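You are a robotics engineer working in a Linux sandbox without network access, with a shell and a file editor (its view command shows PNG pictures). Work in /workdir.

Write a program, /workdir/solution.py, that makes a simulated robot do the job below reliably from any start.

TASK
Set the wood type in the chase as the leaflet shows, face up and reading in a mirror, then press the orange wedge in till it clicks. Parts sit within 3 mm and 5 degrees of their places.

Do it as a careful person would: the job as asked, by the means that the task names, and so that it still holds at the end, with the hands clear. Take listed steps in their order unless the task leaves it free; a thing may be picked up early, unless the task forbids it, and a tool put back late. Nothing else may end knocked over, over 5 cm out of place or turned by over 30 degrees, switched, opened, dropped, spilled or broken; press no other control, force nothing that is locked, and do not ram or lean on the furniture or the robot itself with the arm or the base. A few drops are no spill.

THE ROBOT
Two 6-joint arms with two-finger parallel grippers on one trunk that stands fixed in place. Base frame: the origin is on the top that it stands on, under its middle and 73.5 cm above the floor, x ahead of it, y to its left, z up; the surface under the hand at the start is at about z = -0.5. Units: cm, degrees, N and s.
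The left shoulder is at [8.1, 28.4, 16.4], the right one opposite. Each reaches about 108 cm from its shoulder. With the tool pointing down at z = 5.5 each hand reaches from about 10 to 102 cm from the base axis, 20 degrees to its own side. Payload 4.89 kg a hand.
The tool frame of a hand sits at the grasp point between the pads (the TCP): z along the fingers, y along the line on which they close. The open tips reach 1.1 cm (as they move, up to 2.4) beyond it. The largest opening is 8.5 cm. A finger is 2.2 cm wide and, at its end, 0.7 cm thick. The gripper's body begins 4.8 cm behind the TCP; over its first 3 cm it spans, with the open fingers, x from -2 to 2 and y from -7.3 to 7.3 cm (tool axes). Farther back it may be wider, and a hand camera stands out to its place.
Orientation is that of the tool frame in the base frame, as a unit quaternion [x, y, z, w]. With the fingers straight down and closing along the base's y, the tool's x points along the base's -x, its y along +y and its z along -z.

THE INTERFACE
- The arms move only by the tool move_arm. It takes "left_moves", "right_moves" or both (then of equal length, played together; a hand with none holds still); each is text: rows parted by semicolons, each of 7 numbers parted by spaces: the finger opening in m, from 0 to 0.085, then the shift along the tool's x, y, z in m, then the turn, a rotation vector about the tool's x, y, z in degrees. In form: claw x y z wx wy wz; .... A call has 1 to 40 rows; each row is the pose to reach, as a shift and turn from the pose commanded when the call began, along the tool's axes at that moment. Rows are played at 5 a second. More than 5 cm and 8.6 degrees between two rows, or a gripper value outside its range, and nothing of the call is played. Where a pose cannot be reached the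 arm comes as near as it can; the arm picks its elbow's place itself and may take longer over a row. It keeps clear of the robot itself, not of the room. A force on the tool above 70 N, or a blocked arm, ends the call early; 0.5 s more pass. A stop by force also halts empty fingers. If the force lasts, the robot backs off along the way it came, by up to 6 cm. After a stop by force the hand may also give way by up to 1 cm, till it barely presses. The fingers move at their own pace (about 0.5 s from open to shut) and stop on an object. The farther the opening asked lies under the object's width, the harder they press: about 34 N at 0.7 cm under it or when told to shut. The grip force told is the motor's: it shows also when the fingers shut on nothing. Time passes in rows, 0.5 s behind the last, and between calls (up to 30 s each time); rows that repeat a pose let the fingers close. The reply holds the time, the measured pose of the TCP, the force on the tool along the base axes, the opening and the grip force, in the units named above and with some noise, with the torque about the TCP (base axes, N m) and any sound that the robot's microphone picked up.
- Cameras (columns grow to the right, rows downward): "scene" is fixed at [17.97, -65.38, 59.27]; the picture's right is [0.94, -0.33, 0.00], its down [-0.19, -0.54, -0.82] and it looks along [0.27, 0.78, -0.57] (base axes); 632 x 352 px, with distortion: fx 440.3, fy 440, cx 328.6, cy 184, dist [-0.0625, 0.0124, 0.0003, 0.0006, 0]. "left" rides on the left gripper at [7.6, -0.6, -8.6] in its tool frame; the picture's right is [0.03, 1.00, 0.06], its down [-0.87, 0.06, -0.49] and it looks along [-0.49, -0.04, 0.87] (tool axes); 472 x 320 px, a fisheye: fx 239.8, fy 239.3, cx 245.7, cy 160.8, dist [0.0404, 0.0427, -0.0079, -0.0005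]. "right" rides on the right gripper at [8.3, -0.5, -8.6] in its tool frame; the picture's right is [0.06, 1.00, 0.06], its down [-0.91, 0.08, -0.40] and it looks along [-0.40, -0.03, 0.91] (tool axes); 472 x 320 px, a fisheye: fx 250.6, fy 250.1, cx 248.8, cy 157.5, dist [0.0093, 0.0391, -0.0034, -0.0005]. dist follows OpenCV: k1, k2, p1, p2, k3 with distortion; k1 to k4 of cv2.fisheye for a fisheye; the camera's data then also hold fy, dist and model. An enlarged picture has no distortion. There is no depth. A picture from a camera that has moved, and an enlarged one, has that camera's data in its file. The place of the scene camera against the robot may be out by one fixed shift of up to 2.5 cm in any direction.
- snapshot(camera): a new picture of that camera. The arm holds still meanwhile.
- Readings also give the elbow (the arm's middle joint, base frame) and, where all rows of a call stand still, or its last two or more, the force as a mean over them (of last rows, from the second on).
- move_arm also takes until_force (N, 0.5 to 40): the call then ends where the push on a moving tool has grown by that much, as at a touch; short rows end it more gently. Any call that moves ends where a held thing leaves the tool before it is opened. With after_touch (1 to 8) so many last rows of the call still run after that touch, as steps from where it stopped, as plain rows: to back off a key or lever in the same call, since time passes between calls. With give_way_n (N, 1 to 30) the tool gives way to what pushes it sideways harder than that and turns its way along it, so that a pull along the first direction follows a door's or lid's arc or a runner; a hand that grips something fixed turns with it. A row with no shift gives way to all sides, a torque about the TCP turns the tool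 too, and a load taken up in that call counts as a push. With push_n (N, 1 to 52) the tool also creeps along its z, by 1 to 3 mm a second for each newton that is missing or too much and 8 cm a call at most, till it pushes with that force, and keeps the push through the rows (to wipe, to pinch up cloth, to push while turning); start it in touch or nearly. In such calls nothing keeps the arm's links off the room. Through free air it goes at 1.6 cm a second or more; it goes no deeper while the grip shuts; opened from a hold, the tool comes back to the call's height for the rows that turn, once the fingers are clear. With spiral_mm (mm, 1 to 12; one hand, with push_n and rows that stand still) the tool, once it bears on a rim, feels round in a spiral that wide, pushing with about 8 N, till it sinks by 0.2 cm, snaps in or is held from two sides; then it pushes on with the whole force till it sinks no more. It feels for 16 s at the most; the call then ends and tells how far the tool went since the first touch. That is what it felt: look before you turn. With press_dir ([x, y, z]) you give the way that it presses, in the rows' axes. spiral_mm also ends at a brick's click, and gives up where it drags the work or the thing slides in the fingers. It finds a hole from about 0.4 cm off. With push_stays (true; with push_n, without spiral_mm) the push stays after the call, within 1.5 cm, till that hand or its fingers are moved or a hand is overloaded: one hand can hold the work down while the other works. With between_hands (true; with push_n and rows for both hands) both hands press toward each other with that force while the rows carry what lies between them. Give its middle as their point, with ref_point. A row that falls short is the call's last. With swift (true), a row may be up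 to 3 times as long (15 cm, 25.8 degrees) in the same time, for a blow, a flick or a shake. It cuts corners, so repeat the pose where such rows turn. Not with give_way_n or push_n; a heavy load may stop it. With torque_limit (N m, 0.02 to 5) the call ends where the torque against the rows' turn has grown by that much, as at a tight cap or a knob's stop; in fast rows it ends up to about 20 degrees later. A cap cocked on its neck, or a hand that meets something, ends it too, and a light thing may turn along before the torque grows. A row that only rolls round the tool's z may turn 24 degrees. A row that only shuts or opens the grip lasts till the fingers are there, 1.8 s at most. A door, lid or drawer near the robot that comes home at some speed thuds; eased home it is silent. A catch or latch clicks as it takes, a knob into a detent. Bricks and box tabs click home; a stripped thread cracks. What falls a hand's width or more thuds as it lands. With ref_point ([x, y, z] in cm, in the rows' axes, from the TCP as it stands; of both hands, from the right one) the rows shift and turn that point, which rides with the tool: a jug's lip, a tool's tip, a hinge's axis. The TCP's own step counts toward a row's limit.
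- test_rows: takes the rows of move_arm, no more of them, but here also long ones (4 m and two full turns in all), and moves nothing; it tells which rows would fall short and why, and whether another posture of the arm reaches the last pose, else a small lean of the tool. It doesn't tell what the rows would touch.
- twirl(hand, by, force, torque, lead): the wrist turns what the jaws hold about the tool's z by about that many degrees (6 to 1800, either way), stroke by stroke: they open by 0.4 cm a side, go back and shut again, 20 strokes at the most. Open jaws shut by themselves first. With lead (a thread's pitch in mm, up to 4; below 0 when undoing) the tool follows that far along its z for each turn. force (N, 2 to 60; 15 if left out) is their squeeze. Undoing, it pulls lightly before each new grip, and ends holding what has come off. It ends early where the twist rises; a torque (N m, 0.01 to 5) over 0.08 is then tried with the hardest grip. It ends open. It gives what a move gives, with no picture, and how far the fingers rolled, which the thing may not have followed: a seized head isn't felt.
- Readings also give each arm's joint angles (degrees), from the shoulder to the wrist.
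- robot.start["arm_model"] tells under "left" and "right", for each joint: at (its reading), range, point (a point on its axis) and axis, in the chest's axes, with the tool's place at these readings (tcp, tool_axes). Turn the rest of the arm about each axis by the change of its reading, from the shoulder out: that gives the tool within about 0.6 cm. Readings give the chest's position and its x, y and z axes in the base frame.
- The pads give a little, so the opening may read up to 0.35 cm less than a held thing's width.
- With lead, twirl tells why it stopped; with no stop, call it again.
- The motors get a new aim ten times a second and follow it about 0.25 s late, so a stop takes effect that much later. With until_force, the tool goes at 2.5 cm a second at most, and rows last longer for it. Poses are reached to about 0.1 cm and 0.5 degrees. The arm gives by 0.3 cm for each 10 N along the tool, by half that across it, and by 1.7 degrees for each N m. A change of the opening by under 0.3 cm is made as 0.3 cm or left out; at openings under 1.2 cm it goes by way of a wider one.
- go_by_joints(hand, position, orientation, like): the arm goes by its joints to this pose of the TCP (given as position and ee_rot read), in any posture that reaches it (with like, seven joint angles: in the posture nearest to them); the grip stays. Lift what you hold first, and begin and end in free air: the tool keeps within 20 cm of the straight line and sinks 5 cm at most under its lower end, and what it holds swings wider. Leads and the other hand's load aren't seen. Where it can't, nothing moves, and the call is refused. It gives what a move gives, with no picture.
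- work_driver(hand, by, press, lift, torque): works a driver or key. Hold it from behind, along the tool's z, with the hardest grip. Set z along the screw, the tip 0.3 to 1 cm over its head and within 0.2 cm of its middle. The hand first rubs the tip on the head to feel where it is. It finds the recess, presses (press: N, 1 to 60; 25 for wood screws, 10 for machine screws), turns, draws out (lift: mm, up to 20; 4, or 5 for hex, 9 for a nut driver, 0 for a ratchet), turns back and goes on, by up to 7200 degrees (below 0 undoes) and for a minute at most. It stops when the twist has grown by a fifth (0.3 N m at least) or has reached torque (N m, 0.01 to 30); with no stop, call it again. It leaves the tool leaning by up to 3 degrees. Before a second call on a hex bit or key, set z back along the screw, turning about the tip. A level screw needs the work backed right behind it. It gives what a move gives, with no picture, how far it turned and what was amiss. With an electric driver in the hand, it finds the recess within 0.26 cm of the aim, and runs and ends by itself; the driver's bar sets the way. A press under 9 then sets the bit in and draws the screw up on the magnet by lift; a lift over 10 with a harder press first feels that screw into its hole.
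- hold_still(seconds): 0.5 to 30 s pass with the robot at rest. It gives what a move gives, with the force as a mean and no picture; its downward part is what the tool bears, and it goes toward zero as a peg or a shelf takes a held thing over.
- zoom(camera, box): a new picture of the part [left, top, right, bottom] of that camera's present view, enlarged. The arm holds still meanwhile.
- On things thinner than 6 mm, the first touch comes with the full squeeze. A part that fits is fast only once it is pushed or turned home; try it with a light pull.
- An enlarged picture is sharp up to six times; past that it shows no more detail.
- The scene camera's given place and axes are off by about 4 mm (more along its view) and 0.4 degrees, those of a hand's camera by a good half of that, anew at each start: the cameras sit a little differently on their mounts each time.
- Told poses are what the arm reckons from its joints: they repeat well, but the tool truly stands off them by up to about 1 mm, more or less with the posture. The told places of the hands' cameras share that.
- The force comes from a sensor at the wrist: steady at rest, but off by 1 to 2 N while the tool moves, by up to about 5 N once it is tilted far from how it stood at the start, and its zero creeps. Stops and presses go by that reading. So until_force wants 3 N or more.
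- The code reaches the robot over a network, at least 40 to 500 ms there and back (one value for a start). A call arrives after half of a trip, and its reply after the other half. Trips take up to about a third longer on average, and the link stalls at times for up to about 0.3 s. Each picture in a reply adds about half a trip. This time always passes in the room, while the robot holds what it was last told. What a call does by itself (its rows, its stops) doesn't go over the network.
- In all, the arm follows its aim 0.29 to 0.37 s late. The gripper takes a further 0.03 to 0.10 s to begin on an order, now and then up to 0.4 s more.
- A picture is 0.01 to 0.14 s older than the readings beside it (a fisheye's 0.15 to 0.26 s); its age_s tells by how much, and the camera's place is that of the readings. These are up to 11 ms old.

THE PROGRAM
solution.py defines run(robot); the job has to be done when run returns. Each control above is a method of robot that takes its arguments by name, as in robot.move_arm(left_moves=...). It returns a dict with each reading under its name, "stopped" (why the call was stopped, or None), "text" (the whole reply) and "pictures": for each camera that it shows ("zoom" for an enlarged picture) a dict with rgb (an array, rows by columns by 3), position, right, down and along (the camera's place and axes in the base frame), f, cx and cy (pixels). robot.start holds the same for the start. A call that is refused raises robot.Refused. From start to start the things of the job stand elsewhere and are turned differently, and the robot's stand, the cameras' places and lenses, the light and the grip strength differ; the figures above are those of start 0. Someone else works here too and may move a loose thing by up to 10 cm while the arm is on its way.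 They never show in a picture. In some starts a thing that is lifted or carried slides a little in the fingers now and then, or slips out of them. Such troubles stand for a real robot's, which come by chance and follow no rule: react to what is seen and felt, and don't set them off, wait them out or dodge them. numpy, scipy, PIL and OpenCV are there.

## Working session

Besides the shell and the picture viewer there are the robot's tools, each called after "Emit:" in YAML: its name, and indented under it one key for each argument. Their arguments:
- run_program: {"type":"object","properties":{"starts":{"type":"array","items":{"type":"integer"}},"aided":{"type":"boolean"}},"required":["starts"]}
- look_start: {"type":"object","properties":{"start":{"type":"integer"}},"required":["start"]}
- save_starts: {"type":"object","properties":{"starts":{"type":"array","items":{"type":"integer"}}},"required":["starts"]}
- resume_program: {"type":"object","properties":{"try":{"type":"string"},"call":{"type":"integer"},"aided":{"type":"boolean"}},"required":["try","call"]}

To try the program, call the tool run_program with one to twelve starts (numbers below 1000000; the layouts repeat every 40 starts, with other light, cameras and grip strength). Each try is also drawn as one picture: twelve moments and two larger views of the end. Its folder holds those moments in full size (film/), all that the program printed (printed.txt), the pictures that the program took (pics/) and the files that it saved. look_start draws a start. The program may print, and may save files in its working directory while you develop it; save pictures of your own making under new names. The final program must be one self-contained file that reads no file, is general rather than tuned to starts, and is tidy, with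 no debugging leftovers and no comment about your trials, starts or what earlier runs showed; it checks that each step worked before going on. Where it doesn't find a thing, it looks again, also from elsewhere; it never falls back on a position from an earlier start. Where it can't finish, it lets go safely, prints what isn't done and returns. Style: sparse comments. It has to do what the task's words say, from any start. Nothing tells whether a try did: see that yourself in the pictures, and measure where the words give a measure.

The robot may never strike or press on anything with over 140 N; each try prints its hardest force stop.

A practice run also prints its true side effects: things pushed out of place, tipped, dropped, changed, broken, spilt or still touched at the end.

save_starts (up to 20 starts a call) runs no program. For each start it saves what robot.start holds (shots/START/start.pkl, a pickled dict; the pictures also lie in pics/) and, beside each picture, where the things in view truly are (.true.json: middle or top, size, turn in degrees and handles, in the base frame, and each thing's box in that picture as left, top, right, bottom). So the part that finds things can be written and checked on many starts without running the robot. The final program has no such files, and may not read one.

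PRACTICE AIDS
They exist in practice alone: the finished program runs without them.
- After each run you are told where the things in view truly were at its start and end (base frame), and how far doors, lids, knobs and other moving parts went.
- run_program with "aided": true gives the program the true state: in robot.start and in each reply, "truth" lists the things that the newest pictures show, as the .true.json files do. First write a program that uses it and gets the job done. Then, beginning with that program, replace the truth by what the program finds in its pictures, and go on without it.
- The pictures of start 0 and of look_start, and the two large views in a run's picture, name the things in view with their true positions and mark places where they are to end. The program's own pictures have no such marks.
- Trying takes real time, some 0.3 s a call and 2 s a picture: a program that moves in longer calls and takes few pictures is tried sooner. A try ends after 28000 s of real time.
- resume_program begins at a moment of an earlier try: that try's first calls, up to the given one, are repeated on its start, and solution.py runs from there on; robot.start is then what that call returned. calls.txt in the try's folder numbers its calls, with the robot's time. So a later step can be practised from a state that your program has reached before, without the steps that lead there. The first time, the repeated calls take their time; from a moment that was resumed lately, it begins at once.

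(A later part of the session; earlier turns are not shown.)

Emit:
run_program:
  starts: [2000,2001,2002,2003,2004,2005,2006,2007,2008,2035,2036,2037]

```text
start 2000: the program ran to its end; ended at 617 s after 335 calls; force stops 0; side effects: none; picture: runs/039_start2000/film.png
truly, at the start (base frame, cm): letter t type block middle [18.0, 9.9, 0.7], turned 50.0 degrees; letter h type block middle [20.0, 1.0, 0.7], turned -100.0 degrees; letter a type block middle [30.5, 28.2, 0.7], turned -50.0 degrees; letter n type block middle [34.4, -16.6, 0.7], turned 19.0 degrees; letter k type block middle [36.4, -5.6, 0.7], turned 14.0 degrees; heart type block middle [28.3, -15.8, 0.7], turned 62.0 degrees; letter y type block middle [26.9, 21.3, 0.7], turned -56.0 degrees; letter o type block middle [19.5, 22.8, 0.7], turned -113.0 degrees; letter u type block middle [45.3, -16.1, 0.7], turned 36.0 degrees; lock wedge middle [43.6, 14.4, 0.3], turned -39.0 degrees; type leaflet middle [61.7, 0.0, 11.8], turned -87.0 degrees; letter e type block middle [40.3, 30.1, 0.7], turned -54.0 degrees; letter l type block middle [41.3, -27.3, 0.6], turned -107.0 degrees; yellow ribbon spool middle [35.2, -33.7, 3.5], turned 119.0 degrees; blue ribbon spool middle [37.8, -38.3, 3.3], turned -61.0 degrees
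truly, at the end (base frame, cm): letter t type block middle [29.9, -6.8, 1.5], turned -91.0 degrees; letter h type block middle [29.9, -4.7, 1.5], turned 89.0 degrees; letter a type block middle [29.9, -2.5, 1.5], turned -91.0 degrees; letter n type block middle [30.0, -0.2, 1.5], turned -91.0 degrees; letter k type block middle [30.0, 2.0, 1.5], turned -91.0 degrees; heart type block middle [30.1, 4.5, 1.5], turned -91.0 degrees; letter y type block middle [30.2, 6.9, 1.5], turned -91.0 degrees; letter o type block middle [30.2, 9.1, 1.5], turned 89.0 degrees; letter u type block middle [30.3, 11.4, 1.5], turned -91.0 degrees; lock wedge middle [30.3, 13.3, 1.4], turned 89.0 degrees
The line is set and the wedge has clicked in.

start 2001: the program ran to its end; ended at 767 s after 415 calls; force stops 0; side effects: none; picture: runs/039_start2001/film.png
truly, at the start (base frame, cm): letter t type block middle [24.8, 30.3, 0.1], turned 73.0 degrees; letter h type block middle [22.3, -8.9, 0.1], turned 130.0 degrees; letter a type block middle [15.3, 13.0, 0.1], turned -55.0 degrees; letter n type block middle [18.0, -6.4, 0.1], turned 130.0 degrees; letter k type block middle [41.4, -2.2, 0.1], turned 22.0 degrees; heart type block middle [39.7, -14.3, 0.1], turned -143.0 degrees; letter y type block middle [11.9, 17.3, 0.1], turned -122.0 degrees; letter o type block middle [11.7, -7.4, 0.1], turned 72.0 degrees; letter u type block middle [21.6, 40.4, 0.1], turned -156.0 degrees; lock wedge middle [31.2, 18.4, -0.2], turned -48.0 degrees; type leaflet middle [56.8, -5.2, 12.5], turned -85.0 degrees; letter e type block middle [32.9, 38.7, 0.3], turned -74.0 degrees; letter l type block middle [35.4, -25.0, 0.3], turned -106.0 degrees
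truly, at the end (base frame, cm): letter t type block middle [25.7, -3.4, 0.9], turned -88.0 degrees; letter h type block middle [25.7, -1.4, 0.9], turned -88.0 degrees; letter a type block middle [25.6, 0.7, 0.9], turned -88.0 degrees; letter n type block middle [25.5, 2.8, 0.9], turned -88.0 degrees; letter k type block middle [25.5, 4.8, 0.9], turned -88.0 degrees; heart type block middle [25.4, 7.1, 0.9], turned -88.0 degrees; letter y type block middle [25.3, 9.3, 0.9], turned -88.0 degrees; letter o type block middle [25.2, 11.4, 0.9], turned -88.0 degrees; letter u type block middle [25.1, 13.5, 0.9], turned -88.0 degrees; lock wedge middle [25.1, 15.2, 1.0], turned 92.0 degrees
Not done: the wedge did not click. Not set: nothing.

start 2002: the program ran to its end; ended at 583 s after 331 calls; force stops 0; side effects: none; picture: runs/039_start2002/film.png
truly, at the start (base frame, cm): letter t type block middle [33.2, 12.6, 0.8], turned 7.0 degrees; letter h type block middle [37.9, 6.7, 0.8], turned -115.0 degrees; letter a type block middle [22.0, -11.8, 0.8], turned 111.0 degrees; letter n type block middle [35.3, 29.6, 0.8], turned -34.0 degrees; letter k type block middle [44.0, 1.8, 0.8], turned -4.0 degrees; heart type block middle [36.0, -3.0, 0.8], turned 51.0 degrees; letter y type block middle [39.2, -10.1, 0.8], turned -86.0 degrees; letter o type block middle [32.3, 20.1, 0.8], turned 175.0 degrees; letter u type block middle [28.8, -10.6, 0.8], turned -145.0 degrees; lock wedge middle [31.8, -15.8, 0.4], turned -29.0 degrees; type leaflet middle [60.0, 12.1, 13.8], turned -82.0 degrees; dispenser leaflet middle [68.7, -52.3, 13.8], turned -82.0 degrees; yellow ribbon spool middle [49.6, -29.6, 3.1], turned -104.0 degrees;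 blue ribbon spool middle [48.1, -35.5, 2.9], turned 76.0 degrees; red ribbon spool middle [46.5, -41.8, 3.1], turned 74.0 degrees; spool rest middle [48.0, -35.9, 0.5], turned -104.0 degrees
truly, at the end (base frame, cm): letter t type block middle [29.8, -2.7, 1.7], turned -82.0 degrees; letter h type block middle [29.5, -0.5, 1.7], turned 98.0 degrees; letter a type block middle [29.2, 1.9, 1.7], turned -82.0 degrees; letter n type block middle [28.9, 4.3, 1.7], turned 98.0 degrees; letter k type block middle [28.6, 6.7, 1.7], turned -82.0 degrees; heart type block middle [28.2, 9.3, 1.7], turned -82.0 degrees; letter y type block middle [27.9, 11.8, 1.7], turned -82.0 degrees; letter o type block middle [27.6, 14.2, 1.7], turned -82.0 degrees; letter u type block middle [27.3, 16.6, 1.7], turned -82.0 degrees; lock wedge middle [27.0, 18.7, 1.7], turned -83.0 degrees
The line is set and the wedge has clicked in.

start 2003: the program ran to its end; ended at 709 s after 391 calls; force stops 0; side effects: none; picture: runs/039_start2003/film.png
truly, at the start (base frame, cm): letter t type block middle [21.1, -16.9, 0.6], turned 141.0 degrees; letter h type block middle [35.9, 11.4, 0.6], turned 135.0 degrees; letter a type block middle [29.4, -4.4, 0.6], turned 16.0 degrees; letter n type block middle [10.3, -10.6, 0.6], turned -163.0 degrees; letter k type block middle [10.5, 19.5, 0.6], turned -121.0 degrees; heart type block middle [3.8, -22.5, 0.6], turned -171.0 degrees; letter y type block middle [29.7, 8.5, 0.6], turned -78.0 degrees; letter o type block middle [26.4, -12.3, 0.6], turned -158.0 degrees; letter u type block middle [29.9, 31.2, 0.6], turned -86.0 degrees; lock wedge middle [15.1, -2.1, 0.3], turned 94.0 degrees; type leaflet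 middle [52.3, 5.3, 12.2], turned -81.0 degrees; letter l type block middle [36.1, -23.4, 0.4], turned -63.0 degrees; letter e type block middle [25.5, 36.2, 0.7], turned -69.0 degrees; yellow ribbon spool middle [41.2, -36.0, 2.9], turned -76.0 degrees; blue ribbon spool middle [42.6, -41.5, 2.7], turned 104.0 degrees; dispenser cheek middle [32.0, -37.3, 3.3], turned 10.0 degrees
truly, at the end (base frame, cm): letter t type block middle [21.9, -4.8, 1.4], turned -80.0 degrees; letter h type block middle [21.6, -2.7, 1.4], turned -80.0 degrees; letter a type block middle [21.2, -0.5, 1.4], turned -80.0 degrees; letter n type block middle [20.8, 1.7, 1.4], turned 100.0 degrees; letter k type block middle [20.4, 3.9, 1.4], turned -80.0 degrees; heart type block middle [20.0, 6.3, 1.4], turned -80.0 degrees; letter y type block middle [19.6, 8.6, 1.4], turned -80.0 degrees; letter o type block middle [19.2, 10.8, 1.4], turned 100.0 degrees; letter u type block middle [18.8, 13.0, 1.4], turned -80.0 degrees; lock wedge middle [18.5, 14.9, 1.4], turned 100.0 degrees
The K block needs another try: it was not where it had been.
The line is set and the wedge has clicked in.

start 2004: the program ran to its end; ended at 914 s after 470 calls; force stops 0; side effects: none; picture: runs/039_start2004/film.png
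truly, at the start (base frame, cm): letter t type block middle [5.9, 13.1, 0.4], turned 31.0 degrees; letter h type block middle [19.4, 17.2, 0.4], turned -128.0 degrees; letter a type block middle [40.8, 38.6, 0.4], turned -121.0 degrees; letter n type block middle [33.2, -2.9, 0.4], turned -35.0 degrees; letter k type block middle [43.7, 15.5, 0.4], turned 114.0 degrees; heart type block middle [25.9, 20.2, 0.4], turned 115.0 degrees; letter y type block middle [40.4, 21.9, 0.4], turned 66.0 degrees; letter o type block middle [16.3, 39.2, 0.4], turned 95.0 degrees; letter u type block middle [8.6, -12.1, 0.4], turned -132.0 degrees; lock wedge middle [21.0, -1.9, 0.0], turned 166.0 degrees; type leaflet middle [61.2, 17.6, 13.3], turned -95.0 degrees; letter l type block middle [42.7, -11.7, 0.7], turned -119.0 degrees; letter e type block middle [41.5, 49.6, 0.2], turned 96.0 degrees; yellow ribbon spool middle [41.7, -22.2, 2.3], turned 54.0 degrees; dispenser cheek middle [27.3, -18.0, 3.2], turned 15.0 degrees; blue ribbon spool middle [38.3, -26.8, 2.3], turned 54.0 degrees
truly, at the end (base frame, cm): letter t type block middle [31.4, 9.1, 1.2], turned -95.0 degrees; letter h type block middle [31.6, 11.2, 1.2], turned 85.0 degrees; letter a type block middle [31.8, 13.5, 1.2], turned -95.0 degrees; letter n type block middle [32.0, 15.8, 1.2], turned -95.0 degrees; letter k type block middle [32.2, 18.1, 1.2], turned -95.0 degrees; heart type block middle [32.4, 20.6, 1.2], turned -95.0 degrees; letter y type block middle [32.6, 23.1, 1.2], turned -95.0 degrees; letter o type block middle [32.9, 25.3, 1.2], turned 85.0 degrees; letter u type block middle [33.1, 27.6, 1.2], turned -95.0 degrees; lock wedge middle [33.2, 29.6, 1.1], turned -95.0 degrees
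The A block needs another try: it was not gripped.
The A block needs another try: it was not where it had been.
The K block needs another try: it left the fingers.
The Y block needs another try: it left the fingers.
The line is set and the wedge has clicked in.

start 2005: the program ran to its end; ended at 603 s after 356 calls; force stops 0; side effects: none; picture: runs/039_start2005/film.png
truly, at the start (base frame, cm): letter t type block middle [17.0, -18.8, 0.3], turned 107.0 degrees; letter h type block middle [21.4, -10.2, 0.3], turned -109.0 degrees; letter a type block middle [31.0, 28.6, 0.3], turned 27.0 degrees; letter n type block middle [12.2, 4.5, 0.3], turned -170.0 degrees; letter k type block middle [10.6, 24.8, 0.3], turned -70.0 degrees; heart type block middle [32.1, 7.8, 0.3], turned -149.0 degrees; letter y type block middle [31.7, 19.6, 0.3], turned 132.0 degrees; letter o type block middle [35.3, 0.3, 0.3], turned -53.0 degrees; letter u type block middle [24.9, 21.3, 0.3], turned -15.0 degrees; lock wedge middle [26.2, -10.7, -0.1], turned 140.0 degrees; type leaflet middle [49.0, 20.4, 12.8], turned -75.0 degrees; letter e type block middle [18.9, 33.7, 0.0], turned 142.0 degrees; letter l type block middle [30.7, -15.7, 0.2], turned -26.0 degrees; dispenser cheek middle [30.9, -26.4, 2.6], turned 29.0 degrees; yellow ribbon spool middle [43.2, -29.3, 2.5], turned -67.0 degrees
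truly, at the end (base frame, cm): letter t type block middle [22.9, -1.5, 1.2], turned -75.0 degrees; letter h type block middle [22.4, 0.6, 1.2], turned -75.0 degrees; letter a type block middle [21.7, 2.9, 1.2], turned -75.0 degrees; letter n type block middle [21.2, 5.2, 1.2], turned -75.0 degrees; letter k type block middle [20.6, 7.4, 1.2], turned -75.0 degrees; heart type block middle [19.9, 9.9, 1.2], turned -75.0 degrees; letter y type block middle [19.3, 12.3, 1.2], turned -75.0 degrees; letter o type block middle [18.7, 14.6, 1.2], turned 105.0 degrees; letter u type block middle [18.1, 16.8, 1.2], turned -75.0 degrees; lock wedge middle [17.6, 18.8, 1.1], turned 105.0 degrees
The line is set and the wedge has clicked in.

start 2006: the program ran to its end; ended at 717 s after 407 calls; force stops 0; side effects: none; picture: runs/039_start2006/film.png
truly, at the start (base frame, cm): letter t type block middle [37.2, 57.5, 0.2], turned -170.0 degrees; letter h type block middle [31.7, 72.7, 0.2], turned 29.0 degrees; letter a type block middle [28.3, 17.6, 0.2], turned 134.0 degrees; letter n type block middle [44.9, 55.1, 0.2], turned -100.0 degrees; letter k type block middle [45.6, 30.5, 0.2], turned 123.0 degrees; heart type block middle [24.0, 42.2, 0.2], turned -87.0 degrees; letter y type block middle [28.4, 36.8, 0.2], turned 172.0 degrees; letter o type block middle [17.4, 25.9, 0.2], turned -99.0 degrees; letter u type block middle [40.1, 41.9, 0.2], turned -106.0 degrees; lock wedge middle [45.2, 49.9, -0.2], turned -29.0 degrees; yellow ribbon spool middle [35.5, 0.4, 2.6], turned 90.0 degrees; blue ribbon spool middle [35.5, -5.6, 2.8], turned 90.0 degrees; letter l type block middle [37.2, 7.4, 0.2], turned -109.0 degrees; spool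 rest middle [35.5, -6.1, 0.0], turned -90.0 degrees; red ribbon spool middle [35.4, -12.1, 2.7], turned 90.0 degrees; dispenser cheek middle [26.1, 0.7, 2.5], turned -10.0 degrees
truly, at the end (base frame, cm): letter t type block middle [31.6, 29.2, 1.0], turned -105.0 degrees; letter h type block middle [32.1, 31.2, 1.0], turned -105.0 degrees; letter a type block middle [32.7, 33.4, 1.0], turned -105.0 degrees; letter n type block middle [33.3, 35.6, 1.0], turned 75.0 degrees; letter k type block middle [33.9, 37.7, 1.0], turned -105.0 degrees; heart type block middle [34.5, 40.0, 1.0], turned -105.0 degrees; letter y type block middle [35.1, 42.3, 1.0], turned -105.0 degrees; letter o type block middle [35.6, 44.4, 1.0], turned 75.0 degrees; letter u type block middle [36.2, 46.6, 1.0], turned -105.0 degrees; lock wedge middle [36.7, 48.4, 1.0], turned -105.0 degrees
The Y block needs another try: it was not where it had been.
The line is set and the wedge has clicked in.

start 2007: the program ran to its end; ended at 625 s after 336 calls; force stops 0; side effects: none; picture: runs/039_start2007/film.png
truly, at the start (base frame, cm): letter t type block middle [36.2, 39.8, 0.5], turned -76.0 degrees; letter h type block middle [42.7, 6.4, 0.5], turned -145.0 degrees; letter a type block middle [39.3, -9.9, 0.5], turned -161.0 degrees; letter n type block middle [33.8, 11.5, 0.5], turned -31.0 degrees; letter k type block middle [20.3, -0.9, 0.5], turned 48.0 degrees; heart type block middle [38.5, -17.5, 0.5], turned 141.0 degrees; letter y type block middle [21.0, 10.5, 0.5], turned -5.0 degrees; letter o type block middle [46.7, 22.7, 0.5], turned 142.0 degrees; letter u type block middle [46.6, 32.6, 0.5], turned -150.0 degrees; lock wedge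 middle [23.4, -13.2, 0.2], turned -97.0 degrees; type leaflet middle [57.6, -2.5, 12.6], turned -87.0 degrees; letter e type block middle [36.1, 26.4, 0.5], turned -119.0 degrees; letter l type block middle [34.7, -22.5, 0.5], turned -126.0 degrees; yellow ribbon spool middle [44.4, -36.1, 2.7], turned 64.0 degrees
truly, at the end (base frame, cm): letter t type block middle [28.1, -7.2, 1.3], turned -87.0 degrees; letter h type block middle [28.0, -5.2, 1.3], turned 93.0 degrees; letter a type block middle [27.8, -2.9, 1.3], turned -87.0 degrees; letter n type block middle [27.7, -0.7, 1.3], turned 93.0 degrees; letter k type block middle [27.6, 1.5, 1.3], turned -87.0 degrees; heart type block middle [27.4, 3.9, 1.3], turned -87.0 degrees; letter y type block middle [27.3, 6.3, 1.3], turned -87.0 degrees; letter o type block middle [27.1, 8.5, 1.3], turned 93.0 degrees; letter u type block middle [27.0, 10.6, 1.3], turned -87.0 degrees; lock wedge middle [26.9, 12.6, 1.3], turned -87.0 degrees
The line is set and the wedge has clicked in.

start 2008: the program ran to its end; ended at 703 s after 393 calls; force stops 0; side effects: none; picture: runs/039_start2008/film.png
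truly, at the start (base frame, cm): letter t type block middle [17.1, 14.4, 0.2], turned 165.0 degrees; letter h type block middle [23.2, 28.3, 0.2], turned -39.0 degrees; letter a type block middle [45.8, 6.5, 0.2], turned 82.0 degrees; letter n type block middle [20.3, -24.8, 0.2], turned -153.0 degrees; letter k type block middle [42.2, 13.9, 0.2], turned 124.0 degrees; heart type block middle [36.9, 26.7, 0.2], turned 153.0 degrees; letter y type block middle [24.6, -3.6, 0.2], turned 68.0 degrees; letter o type block middle [40.2, -0.5, 0.2], turned -16.0 degrees; letter u type block middle [39.9, 42.4, 0.2], turned 62.0 degrees; lock wedge middle [26.0, 13.5, -0.1], turned 156.0 degrees; type leaflet middle [63.3, 3.7, 12.3], turned -101.0 degrees; letter e type block middle [45.2, 31.6, 0.2], turned -146.0 degrees; letter l type block middle [37.4, -25.6, 0.3], turned -84.0 degrees; yellow ribbon spool middle [38.2, -34.5, 2.5], turned 70.0 degrees
truly, at the end (base frame, cm): letter t type block middle [30.9, -3.2, 1.0], turned -98.0 degrees; letter h type block middle [31.2, -1.1, 1.0], turned 82.0 degrees; letter a type block middle [31.5, 1.0, 1.0], turned -98.0 degrees; letter n type block middle [31.9, 3.2, 1.0], turned -98.0 degrees; letter k type block middle [32.2, 5.4, 1.0], turned -98.0 degrees; heart type block middle [32.5, 7.7, 1.0], turned -98.0 degrees; letter y type block middle [32.8, 10.0, 1.0], turned -98.0 degrees; letter o type block middle [33.2, 12.2, 1.0], turned 82.0 degrees; letter u type block middle [33.5, 14.3, 1.0], turned -98.0 degrees; lock wedge middle [33.8, 16.2, 1.0], turned 82.0 degrees
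The heart block needs another try: the left arm did not get through.
The line is set and the wedge has clicked in.

start 2035: the program ran to its end; ended at 643 s after 337 calls; force stops 0; side effects: none; picture: runs/039_start2035/film.png
truly, at the start (base frame, cm): letter t type block middle [19.2, 10.2, 1.1], turned -58.0 degrees; letter h type block middle [22.9, 23.2, 1.1], turned 41.0 degrees; letter a type block middle [29.3, 32.7, 1.1], turned -166.0 degrees; letter n type block middle [22.6, -4.9, 1.1], turned -6.0 degrees; letter k type block middle [41.6, 15.7, 1.1], turned -112.0 degrees; heart type block middle [45.2, 24.4, 1.1], turned -87.0 degrees; letter y type block middle [28.3, -15.8, 1.1], turned 42.0 degrees; letter o type block middle [20.9, 30.2, 1.1], turned -115.0 degrees; letter u type block middle [40.2, 22.8, 1.1], turned 152.0 degrees; lock wedge middle [21.2, 3.5, 0.7], turned -171.0 degrees; type leaflet middle [58.8, 4.3, 13.6], turned -92.0 degrees; letter e type block middle [38.1, 35.7, 0.9], turned -131.0 degrees; letter l type block middle [36.2, -25.9, 1.1], turned -81.0 degrees; yellow ribbon spool middle [42.8, -35.1, 3.3], turned 69.0 degrees
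truly, at the end (base frame, cm): letter t type block middle [28.6, -2.1, 1.9], turned -92.0 degrees; letter h type block middle [28.7, 0.1, 1.9], turned -92.0 degrees; letter a type block middle [28.8, 2.5, 1.9], turned -92.0 degrees; letter n type block middle [28.9, 5.0, 1.9], turned -92.0 degrees; letter k type block middle [28.9, 7.3, 1.9], turned -92.0 degrees; heart type block middle [29.1, 9.9, 1.9], turned -92.0 degrees; letter y type block middle [29.2, 12.5, 1.9], turned -92.0 degrees; letter o type block middle [29.3, 14.8, 1.9], turned 88.0 degrees; letter u type block middle [29.3, 17.2, 1.9], turned -92.0 degrees; lock wedge middle [29.4, 19.3, 1.9], turned -92.0 degrees
The line is set and the wedge has clicked in.

start 2036: the program ran to its end; ended at 682 s after 430 calls; force stops 0; side effects: none; picture: runs/039_start2036/film.png
truly, at the start (base frame, cm): letter t type block middle [36.7, 21.4, 0.8], turned -173.0 degrees; letter h type block middle [24.2, 19.5, 0.8], turned 9.0 degrees; letter a type block middle [43.7, 39.6, 0.8], turned -152.0 degrees; letter n type block middle [24.0, 32.6, 0.8], turned 101.0 degrees; letter k type block middle [29.7, 77.1, 0.8], turned 35.0 degrees; heart type block middle [47.4, 29.5, 0.8], turned -80.0 degrees; letter y type block middle [42.5, 60.3, 0.8], turned -76.0 degrees; letter o type block middle [28.5, 39.8, 0.8], turned -17.0 degrees; letter u type block middle [41.7, 24.9, 0.8], turned -22.0 degrees; lock wedge middle [38.7, 76.5, 0.5], turned 8.0 degrees; yellow ribbon spool middle [33.1, -2.2, 2.9], turned 103.0 degrees; blue ribbon spool middle [34.3, -7.4, 3.2], turned 103.0 degrees; letter l type block middle [37.1, 8.1, 0.9], turned -130.0 degrees; red ribbon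 spool middle [35.6, -12.9, 2.9], turned 103.0 degrees; spool rest middle [34.4, -7.8, 0.5], turned -77.0 degrees; dispenser cheek middle [24.6, 5.8, 3.7], turned 16.0 degrees
truly, at the end (base frame, cm): letter t type block middle [32.4, 31.4, 1.6], turned -103.0 degrees; letter h type block middle [32.8, 33.4, 1.6], turned -103.0 degrees; letter a type block middle [33.3, 35.6, 1.6], turned -103.0 degrees; letter n type block middle [33.8, 37.7, 1.6], turned -103.0 degrees; letter k type block middle [34.3, 39.8, 1.6], turned -103.0 degrees; heart type block middle [34.8, 42.1, 1.6], turned -103.0 degrees; letter y type block middle [35.4, 44.4, 1.6], turned -103.0 degrees; letter o type block middle [35.8, 46.6, 1.6], turned 77.0 degrees; letter u type block middle [36.3, 48.7, 1.6], turned -103.0 degrees; lock wedge middle [36.8, 50.5, 1.6], turned -103.0 degrees
The wedge block needs another try: it left the fingers.
The line is set and the wedge has clicked in.

start 2037: the program ran to its end; ended at 729 s after 411 calls; force stops 0; side effects: none; picture: runs/039_start2037/film.png
truly, at the start (base frame, cm): letter t type block middle [35.2, 12.6, 0.3], turned -172.0 degrees; letter h type block middle [29.6, -11.7, 0.3], turned 66.0 degrees; letter a type block middle [40.2, 31.7, 0.3], turned 5.0 degrees; letter n type block middle [44.4, 4.7, 0.3], turned 46.0 degrees; letter k type block middle [34.1, -3.5, 0.3], turned 135.0 degrees; heart type block middle [43.1, 16.7, 0.3], turned 123.0 degrees; letter y type block middle [6.8, 24.8, 0.3], turned 34.0 degrees; letter o type block middle [10.5, 12.0, 0.3], turned 145.0 degrees; letter u type block middle [30.5, 25.3, 0.3], turned -133.0 degrees; lock wedge middle [40.3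, -0.1, 0.0], turned -166.0 degrees; letter e type block middle [24.7, 44.5, 0.4], turned -125.0 degrees; type leaflet middle [58.4, 21.5, 12.1], turned -79.0 degrees; letter l type block middle [37.1, -13.0, 0.1], turned -88.0 degrees; dispenser cheek middle [39.6, -22.5, 3.2], turned 21.0 degrees; dispenser cheek middle [34.5, -24.5, 3.2], turned 21.0 degrees; slotted rack middle [37.1, -23.5, 0.0], turned -69.0 degrees
truly, at the end (base frame, cm): letter t type block middle [28.8, 6.1, 1.0], turned -80.0 degrees; letter h type block middle [28.5, 8.1, 1.0], turned -80.0 degrees; letter a type block middle [28.2, 10.1, 1.0], turned -80.0 degrees; letter n type block middle [27.8, 12.2, 1.0], turned -80.0 degrees; letter k type block middle [27.5, 14.2, 1.0], turned -80.0 degrees; heart type block middle [27.1, 16.4, 1.0], turned -80.0 degrees; letter y type block middle [26.8, 18.6, 1.0], turned -80.0 degrees; letter o type block middle [26.4, 20.7, 1.0], turned 100.0 degrees; letter u type block middle [26.0, 22.7, 1.0], turned -80.0 degrees; lock wedge middle [25.8, 24.5, 1.0], turned -81.0 degrees
The O block needs another try: it left the fingers.
The line is set and the wedge has clicked in.
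```

```bash
cd /workdir && ls runs/039_start2001 && cat runs/039_start2001/printed.txt && tail -70 runs/039_start2001/calls.txt | cut -c1-420
```

```text
calls.txt
film
film.png
pics
printed.txt
solution.py
Not done: the wedge did not click. Not set: nothing.
346 651.7 s move_arm
347 653.5 s move_arm
348 653.7 s zoom
349 656.0 s move_arm
350 658.9 s move_arm
351 660.1 s move_arm
352 662.0 s move_arm
353 664.1 s move_arm
354 664.3 s zoom
355 664.8 s test_rows
356 667.2 s move_arm
357 668.9 s move_arm
358 673.1 s move_arm
359 674.6 s move_arm
360 676.0 s move_arm
361 677.5 s move_arm
362 678.9 s move_arm
363 680.4 s move_arm
364 681.9 s move_arm
365 683.4 s move_arm
366 684.9 s move_arm
367 686.3 s move_arm
368 687.8 s move_arm
369 689.2 s move_arm
370 690.8 s move_arm
371 692.2 s move_arm
372 693.7 s move_arm
373 695.9 s move_arm
374 696.1 s test_rows
375 698.4 s move_arm
376 700.1 s move_arm
377 704.3 s move_arm
378 705.7 s move_arm
379 707.3 s move_arm
380 708.8 s move_arm
381 710.2 s move_arm
382 711.6 s move_arm
383 713.1 s move_arm
384 714.5 s move_arm
385 716.0 s move_arm
386 717.4 s move_arm
387 718.9 s move_arm
388 720.3 s move_arm
389 721.8 s move_arm
390 723.2 s move_arm
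391 724.7 s move_arm
392 727.0 s move_arm
393 727.3 s test_rows
394 729.6 s move_arm
395 731.2 s move_arm
396 735.4 s move_arm
397 736.9 s move_arm
398 738.4 s move_arm
399 739.8 s move_arm
400 741.3 s move_arm
401 742.7 s move_arm
402 744.2 s move_arm
403 745.7 s move_arm
404 747.2 s move_arm
405 748.7 s move_arm
406 750.1 s move_arm
407 751.6 s move_arm
408 753.1 s move_arm
409 754.6 s move_arm
410 756.1 s move_arm
411 758.3 s move_arm
412 758.5 s test_rows
413 761.6 s move_arm
414 764.7 s move_arm
415 767.0 s move_arm
```

View /workdir/runs/039_start2001/film.png

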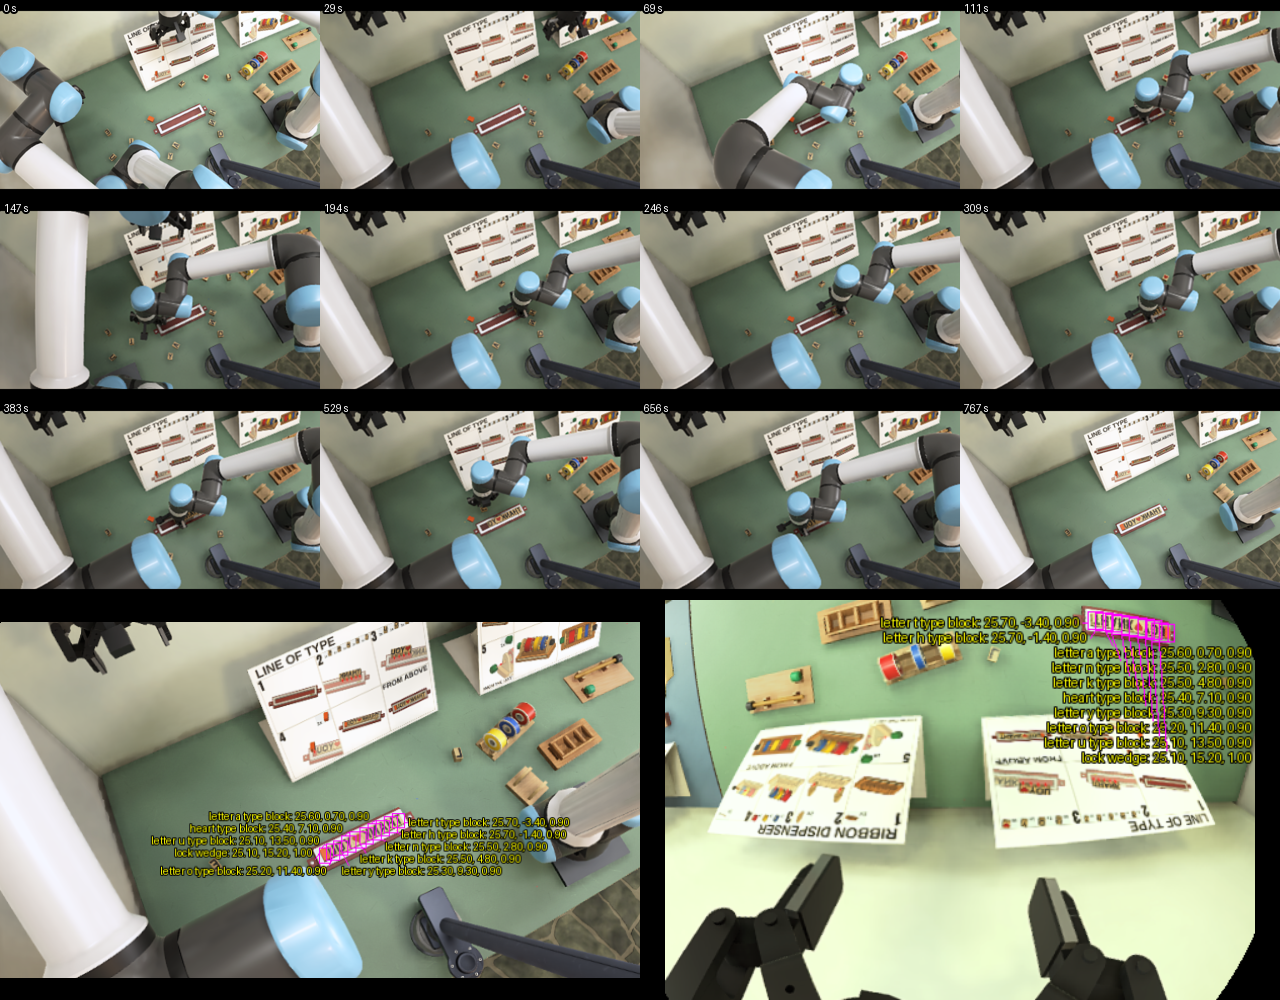

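```bash
cd /workdir && ls src && grep -n "def \|^class " solution.py
```

```text
a_geom.py
b_parts.py
c_see.py
d_room.py
e_arm.py
f_plan.py
g_job.py
21:class Trouble(Exception):
25:class Lost(Trouble):
29:class Blocked(Trouble):
35:def frame(position=(0.0, 0.0, 0.0), rotation=np.eye(3)):
42:def shift(x=0.0, y=0.0, z=0.0):
46:def turn(axis, angle):
50:def nudge(step):
56:def step_of(pose):
61:def origin(pose):
65:def carry(pose, points):
71:def norm(v):
75:def unit(v):
79:def wrap(angle):
83:def bearing(v):
87:def alike(pose, poses, distance, angle):
92:def levelled(pose):
99:def lattice(*axes):
103:def around(reach, spacing):
108:def box_distance(points, pose, half):
113:def hidden(eye, points, boxes):
126:def symmetric(*half):
130:def heart_outline():
167:def ring(points):
171:def rectangle(x, y, z):
175:def trace(edges, spacing, margin):
185:def half_size(name):
190:def edge_model(name):
214:class Part:
217:    def __init__(self, name, scale, pose=None):
223:    def half(self):
226:    def box(self):
229:    def rank(self):
233:    def half_height(self, pose):
236:    def edges(self, poses, chosen):
241:    def facing(self, poses, eye):
250:class Chase:
253:    def __init__(self, pose, scale):
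257:    def table(self):
260:    def outline(self):
263:    def boxes(self):
268:    def in_slot(self, points):
271:    def seat(self, part):
289:class View:
292:    def __init__(self, data, side, screens=()):
302:    def mount(self, correction):
308:    def project(self, points):
316:    def shows(self, points, margin=3):
320:    def sees(self, points, screens=()):
324:    def resolution(self, point):
328:    def smooth(self, point, blur):
331:    def normals(self, points, directions):
335:    def logs(self):
339:    def hues(self):
347:def sample(image, pixels):
354:def disc(radius):
358:def tinted(colours, tint):
362:def edge_support(view, part, poses, chosen, tolerance):
376:def find_edges(view, points, directions, reach, tint=None):
398:def fit(arrange, priors, reaches, tint=None):
407:    def residuals(x):
423:def fit_part(views, part, guesses, priors, screens=(), tries=1):
428:    def visible(view, pose):
431:    def arrange(step):
448:def glyph_templates(scale, cell):
468:class Reader:
472:    def __init__(self, chase):
476:    def plan_view(self, view, height):
486:    def correlate(self, patches):
491:    def match(self, view, part, pose):
500:    def letters(self, view):
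528:def redness(views, point, screens=()):
536:def likeness(view, chase, point):
551:class Hull:
554:    def __init__(self, views, chase, low, high, cell, is_free):
569:    def lumps(self):
571:        def blurred(size):
580:    def holds(self, part, poses):
586:def find_pose(views, part, hull, reader, screens):
588:    def merit(poses, tolerance):
592:    def letter_score(pose):
596:    def fits_near(middle, spread):
623:def spot_chase(view):
643:def find_ends(pose, view):
653:def fit_chase(chase, views, reaches, priors, mounts=None):
662:    def unpack(values):
666:    def arrange(values):
688:def arrow_evidence(chase, view):
690:    def yellowness(sign):
707:def shows_table(view, cells):
723:def find_walls(sights):
728:    def change(view, inner, outer):
746:class Room:
750:    def __init__(self, views, chase, known_boxes, bases):
776:    def distance(self, points):
784:    def gap(self, balls):
790:def tip_depth(opening):
795:def hand_balls(opening):
805:def gaps(balls, others):
811:def in_rows(start, goal, stride, spin=7.5):
818:class Arm:
821:    def __init__(self, robot, side):
833:    def mount(self, correction):
836:    def note(self, reply):
840:    def reading(self, name):
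843:    def is_loaded(self):
846:    def heading(self, wrist):
849:    def posture(self, poses):
855:    def poses(self, postures):
860:    def links(self, poses):
883:    def hand(self, poses, opening):
888:    def body(self, poses):
891:    def sweep(self, start, goal, bulge=None):
907:    def moves(self, poses, opening):
914:    def call(self, control, **arguments):
920:    def can_follow(self, poses, opening):
927:    def play(self, poses, opening=None, rest=2, **options):
941:    def line(self, goal, stride=3.0, **options):
944:    def grip(self, opening):
947:    def snapshot(self):
951:    def zoom(self, box):
956:    def zoom_at(self, point, radius):
962:    def fingers(self):
968:    def park(self, heading):
982:class Grip:
985:    def __init__(self, tool, width):
990:def setting_grips(part):
998:def moving_grips(part, attitude, turning):
1018:def detours(arm, goal, is_clear):
1037:class Planner:
1040:    def __init__(self, robot):
1046:    def other(self, arm):
1049:    def obstacles(self, skip):
1052:    def slacks(self, arm, poses, opening, other_pose, part=None, grip=None):
1073:    def clearance(self, *situation, daring=0.0):
1078:    def access(self, arm, poses, opening, other_pose, part, daring=0.0):
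1083:    def routes(self, arm, goal, opening, part, grip, floor):
1085:        def is_clear(rows):
1101:    def route(self, arm, goal, opening, part=None, grip=None, floor=-np.inf):
1106:    def resting_poses(self, part, attitude):
1126:    def takes(self, arm, pose, grip, other_pose, part):
1137:    def seat_access(self, arm, part, grip, other_pose):
1141:    def direct_plan(self, arm, part, other_pose):
1154:    def relay_plan(self, arm, part, other_pose, turning, known):
1171:    def parks(self, arm):
1177:    def plan(self, part):
1197:    def choose_setter(self):
1199:        def merit(arm):
1218:class Job(Planner):
1219:    def __init__(self, robot):
1227:    def travel(self, arm, goal, opening, park=None, part=None, grip=None, floor=-np.inf):
1244:    def back_off(self):
1251:    def park_for(self, arm, poses):
1258:    def find_chase(self, arm, wide):
1268:    def adopt_chase(self, chase, views):
1274:    def read(self, view):
1290:    def map_room(self):
1293:    def stations(self):
1303:    def survey(self):
1319:    def take_stock(self):
1325:    def viewpoints(self, arm, point, distance, radius, count):
1346:    def circle(self, point, distance, radius, count):
1357:    def hull(self, name, views, point, reach, cell, height=6.0):
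1358:        def is_free(points):
1369:    def lumps(self, name, views, *extent):
1371:        def promise(spot):
1376:        def unexplained(spot):
1383:    def examine(self, name, spot):
1402:    def search(self, name):
1425:    def find_wedge(self):
1433:    def chase_views(self, arm, spots):
1442:    def poise(self, arm, spot):
1450:    def feel_floor(self, arm, chase):
1460:    def calibrate(self):
1481:    def confirm(self, view, part, guesses, priors):
1491:    def inspect(self, arm, part):
1507:    def shows_seated(self, view, part):
1511:    def unseated(self, names):
1525:    def holds(self, arm, grip):
1528:    def check_hold(self, arm, grip):
1532:    def pick(self, arm, part, grip):
1545:    def measure_hold(self, arm, part, grip):
1559:    def let_go(self, arm):
1563:    def unload(self, arm):
1569:    def put_down(self, arm, part, grip, place):
1589:    def insert(self, arm, part, grip):
1595:        def tool_at(height):
1598:        def offset():
1625:    def give_back(self, arm, part, grip):
1636:    def advance(self, part, arm, park, grip, place):
1666:    def set_part(self, name):
1692:    def set_line(self):
1704:    def press_wedge(self):
1720:    def work(self):
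1740:    def withdraw(self):
1749:def run(robot):
```

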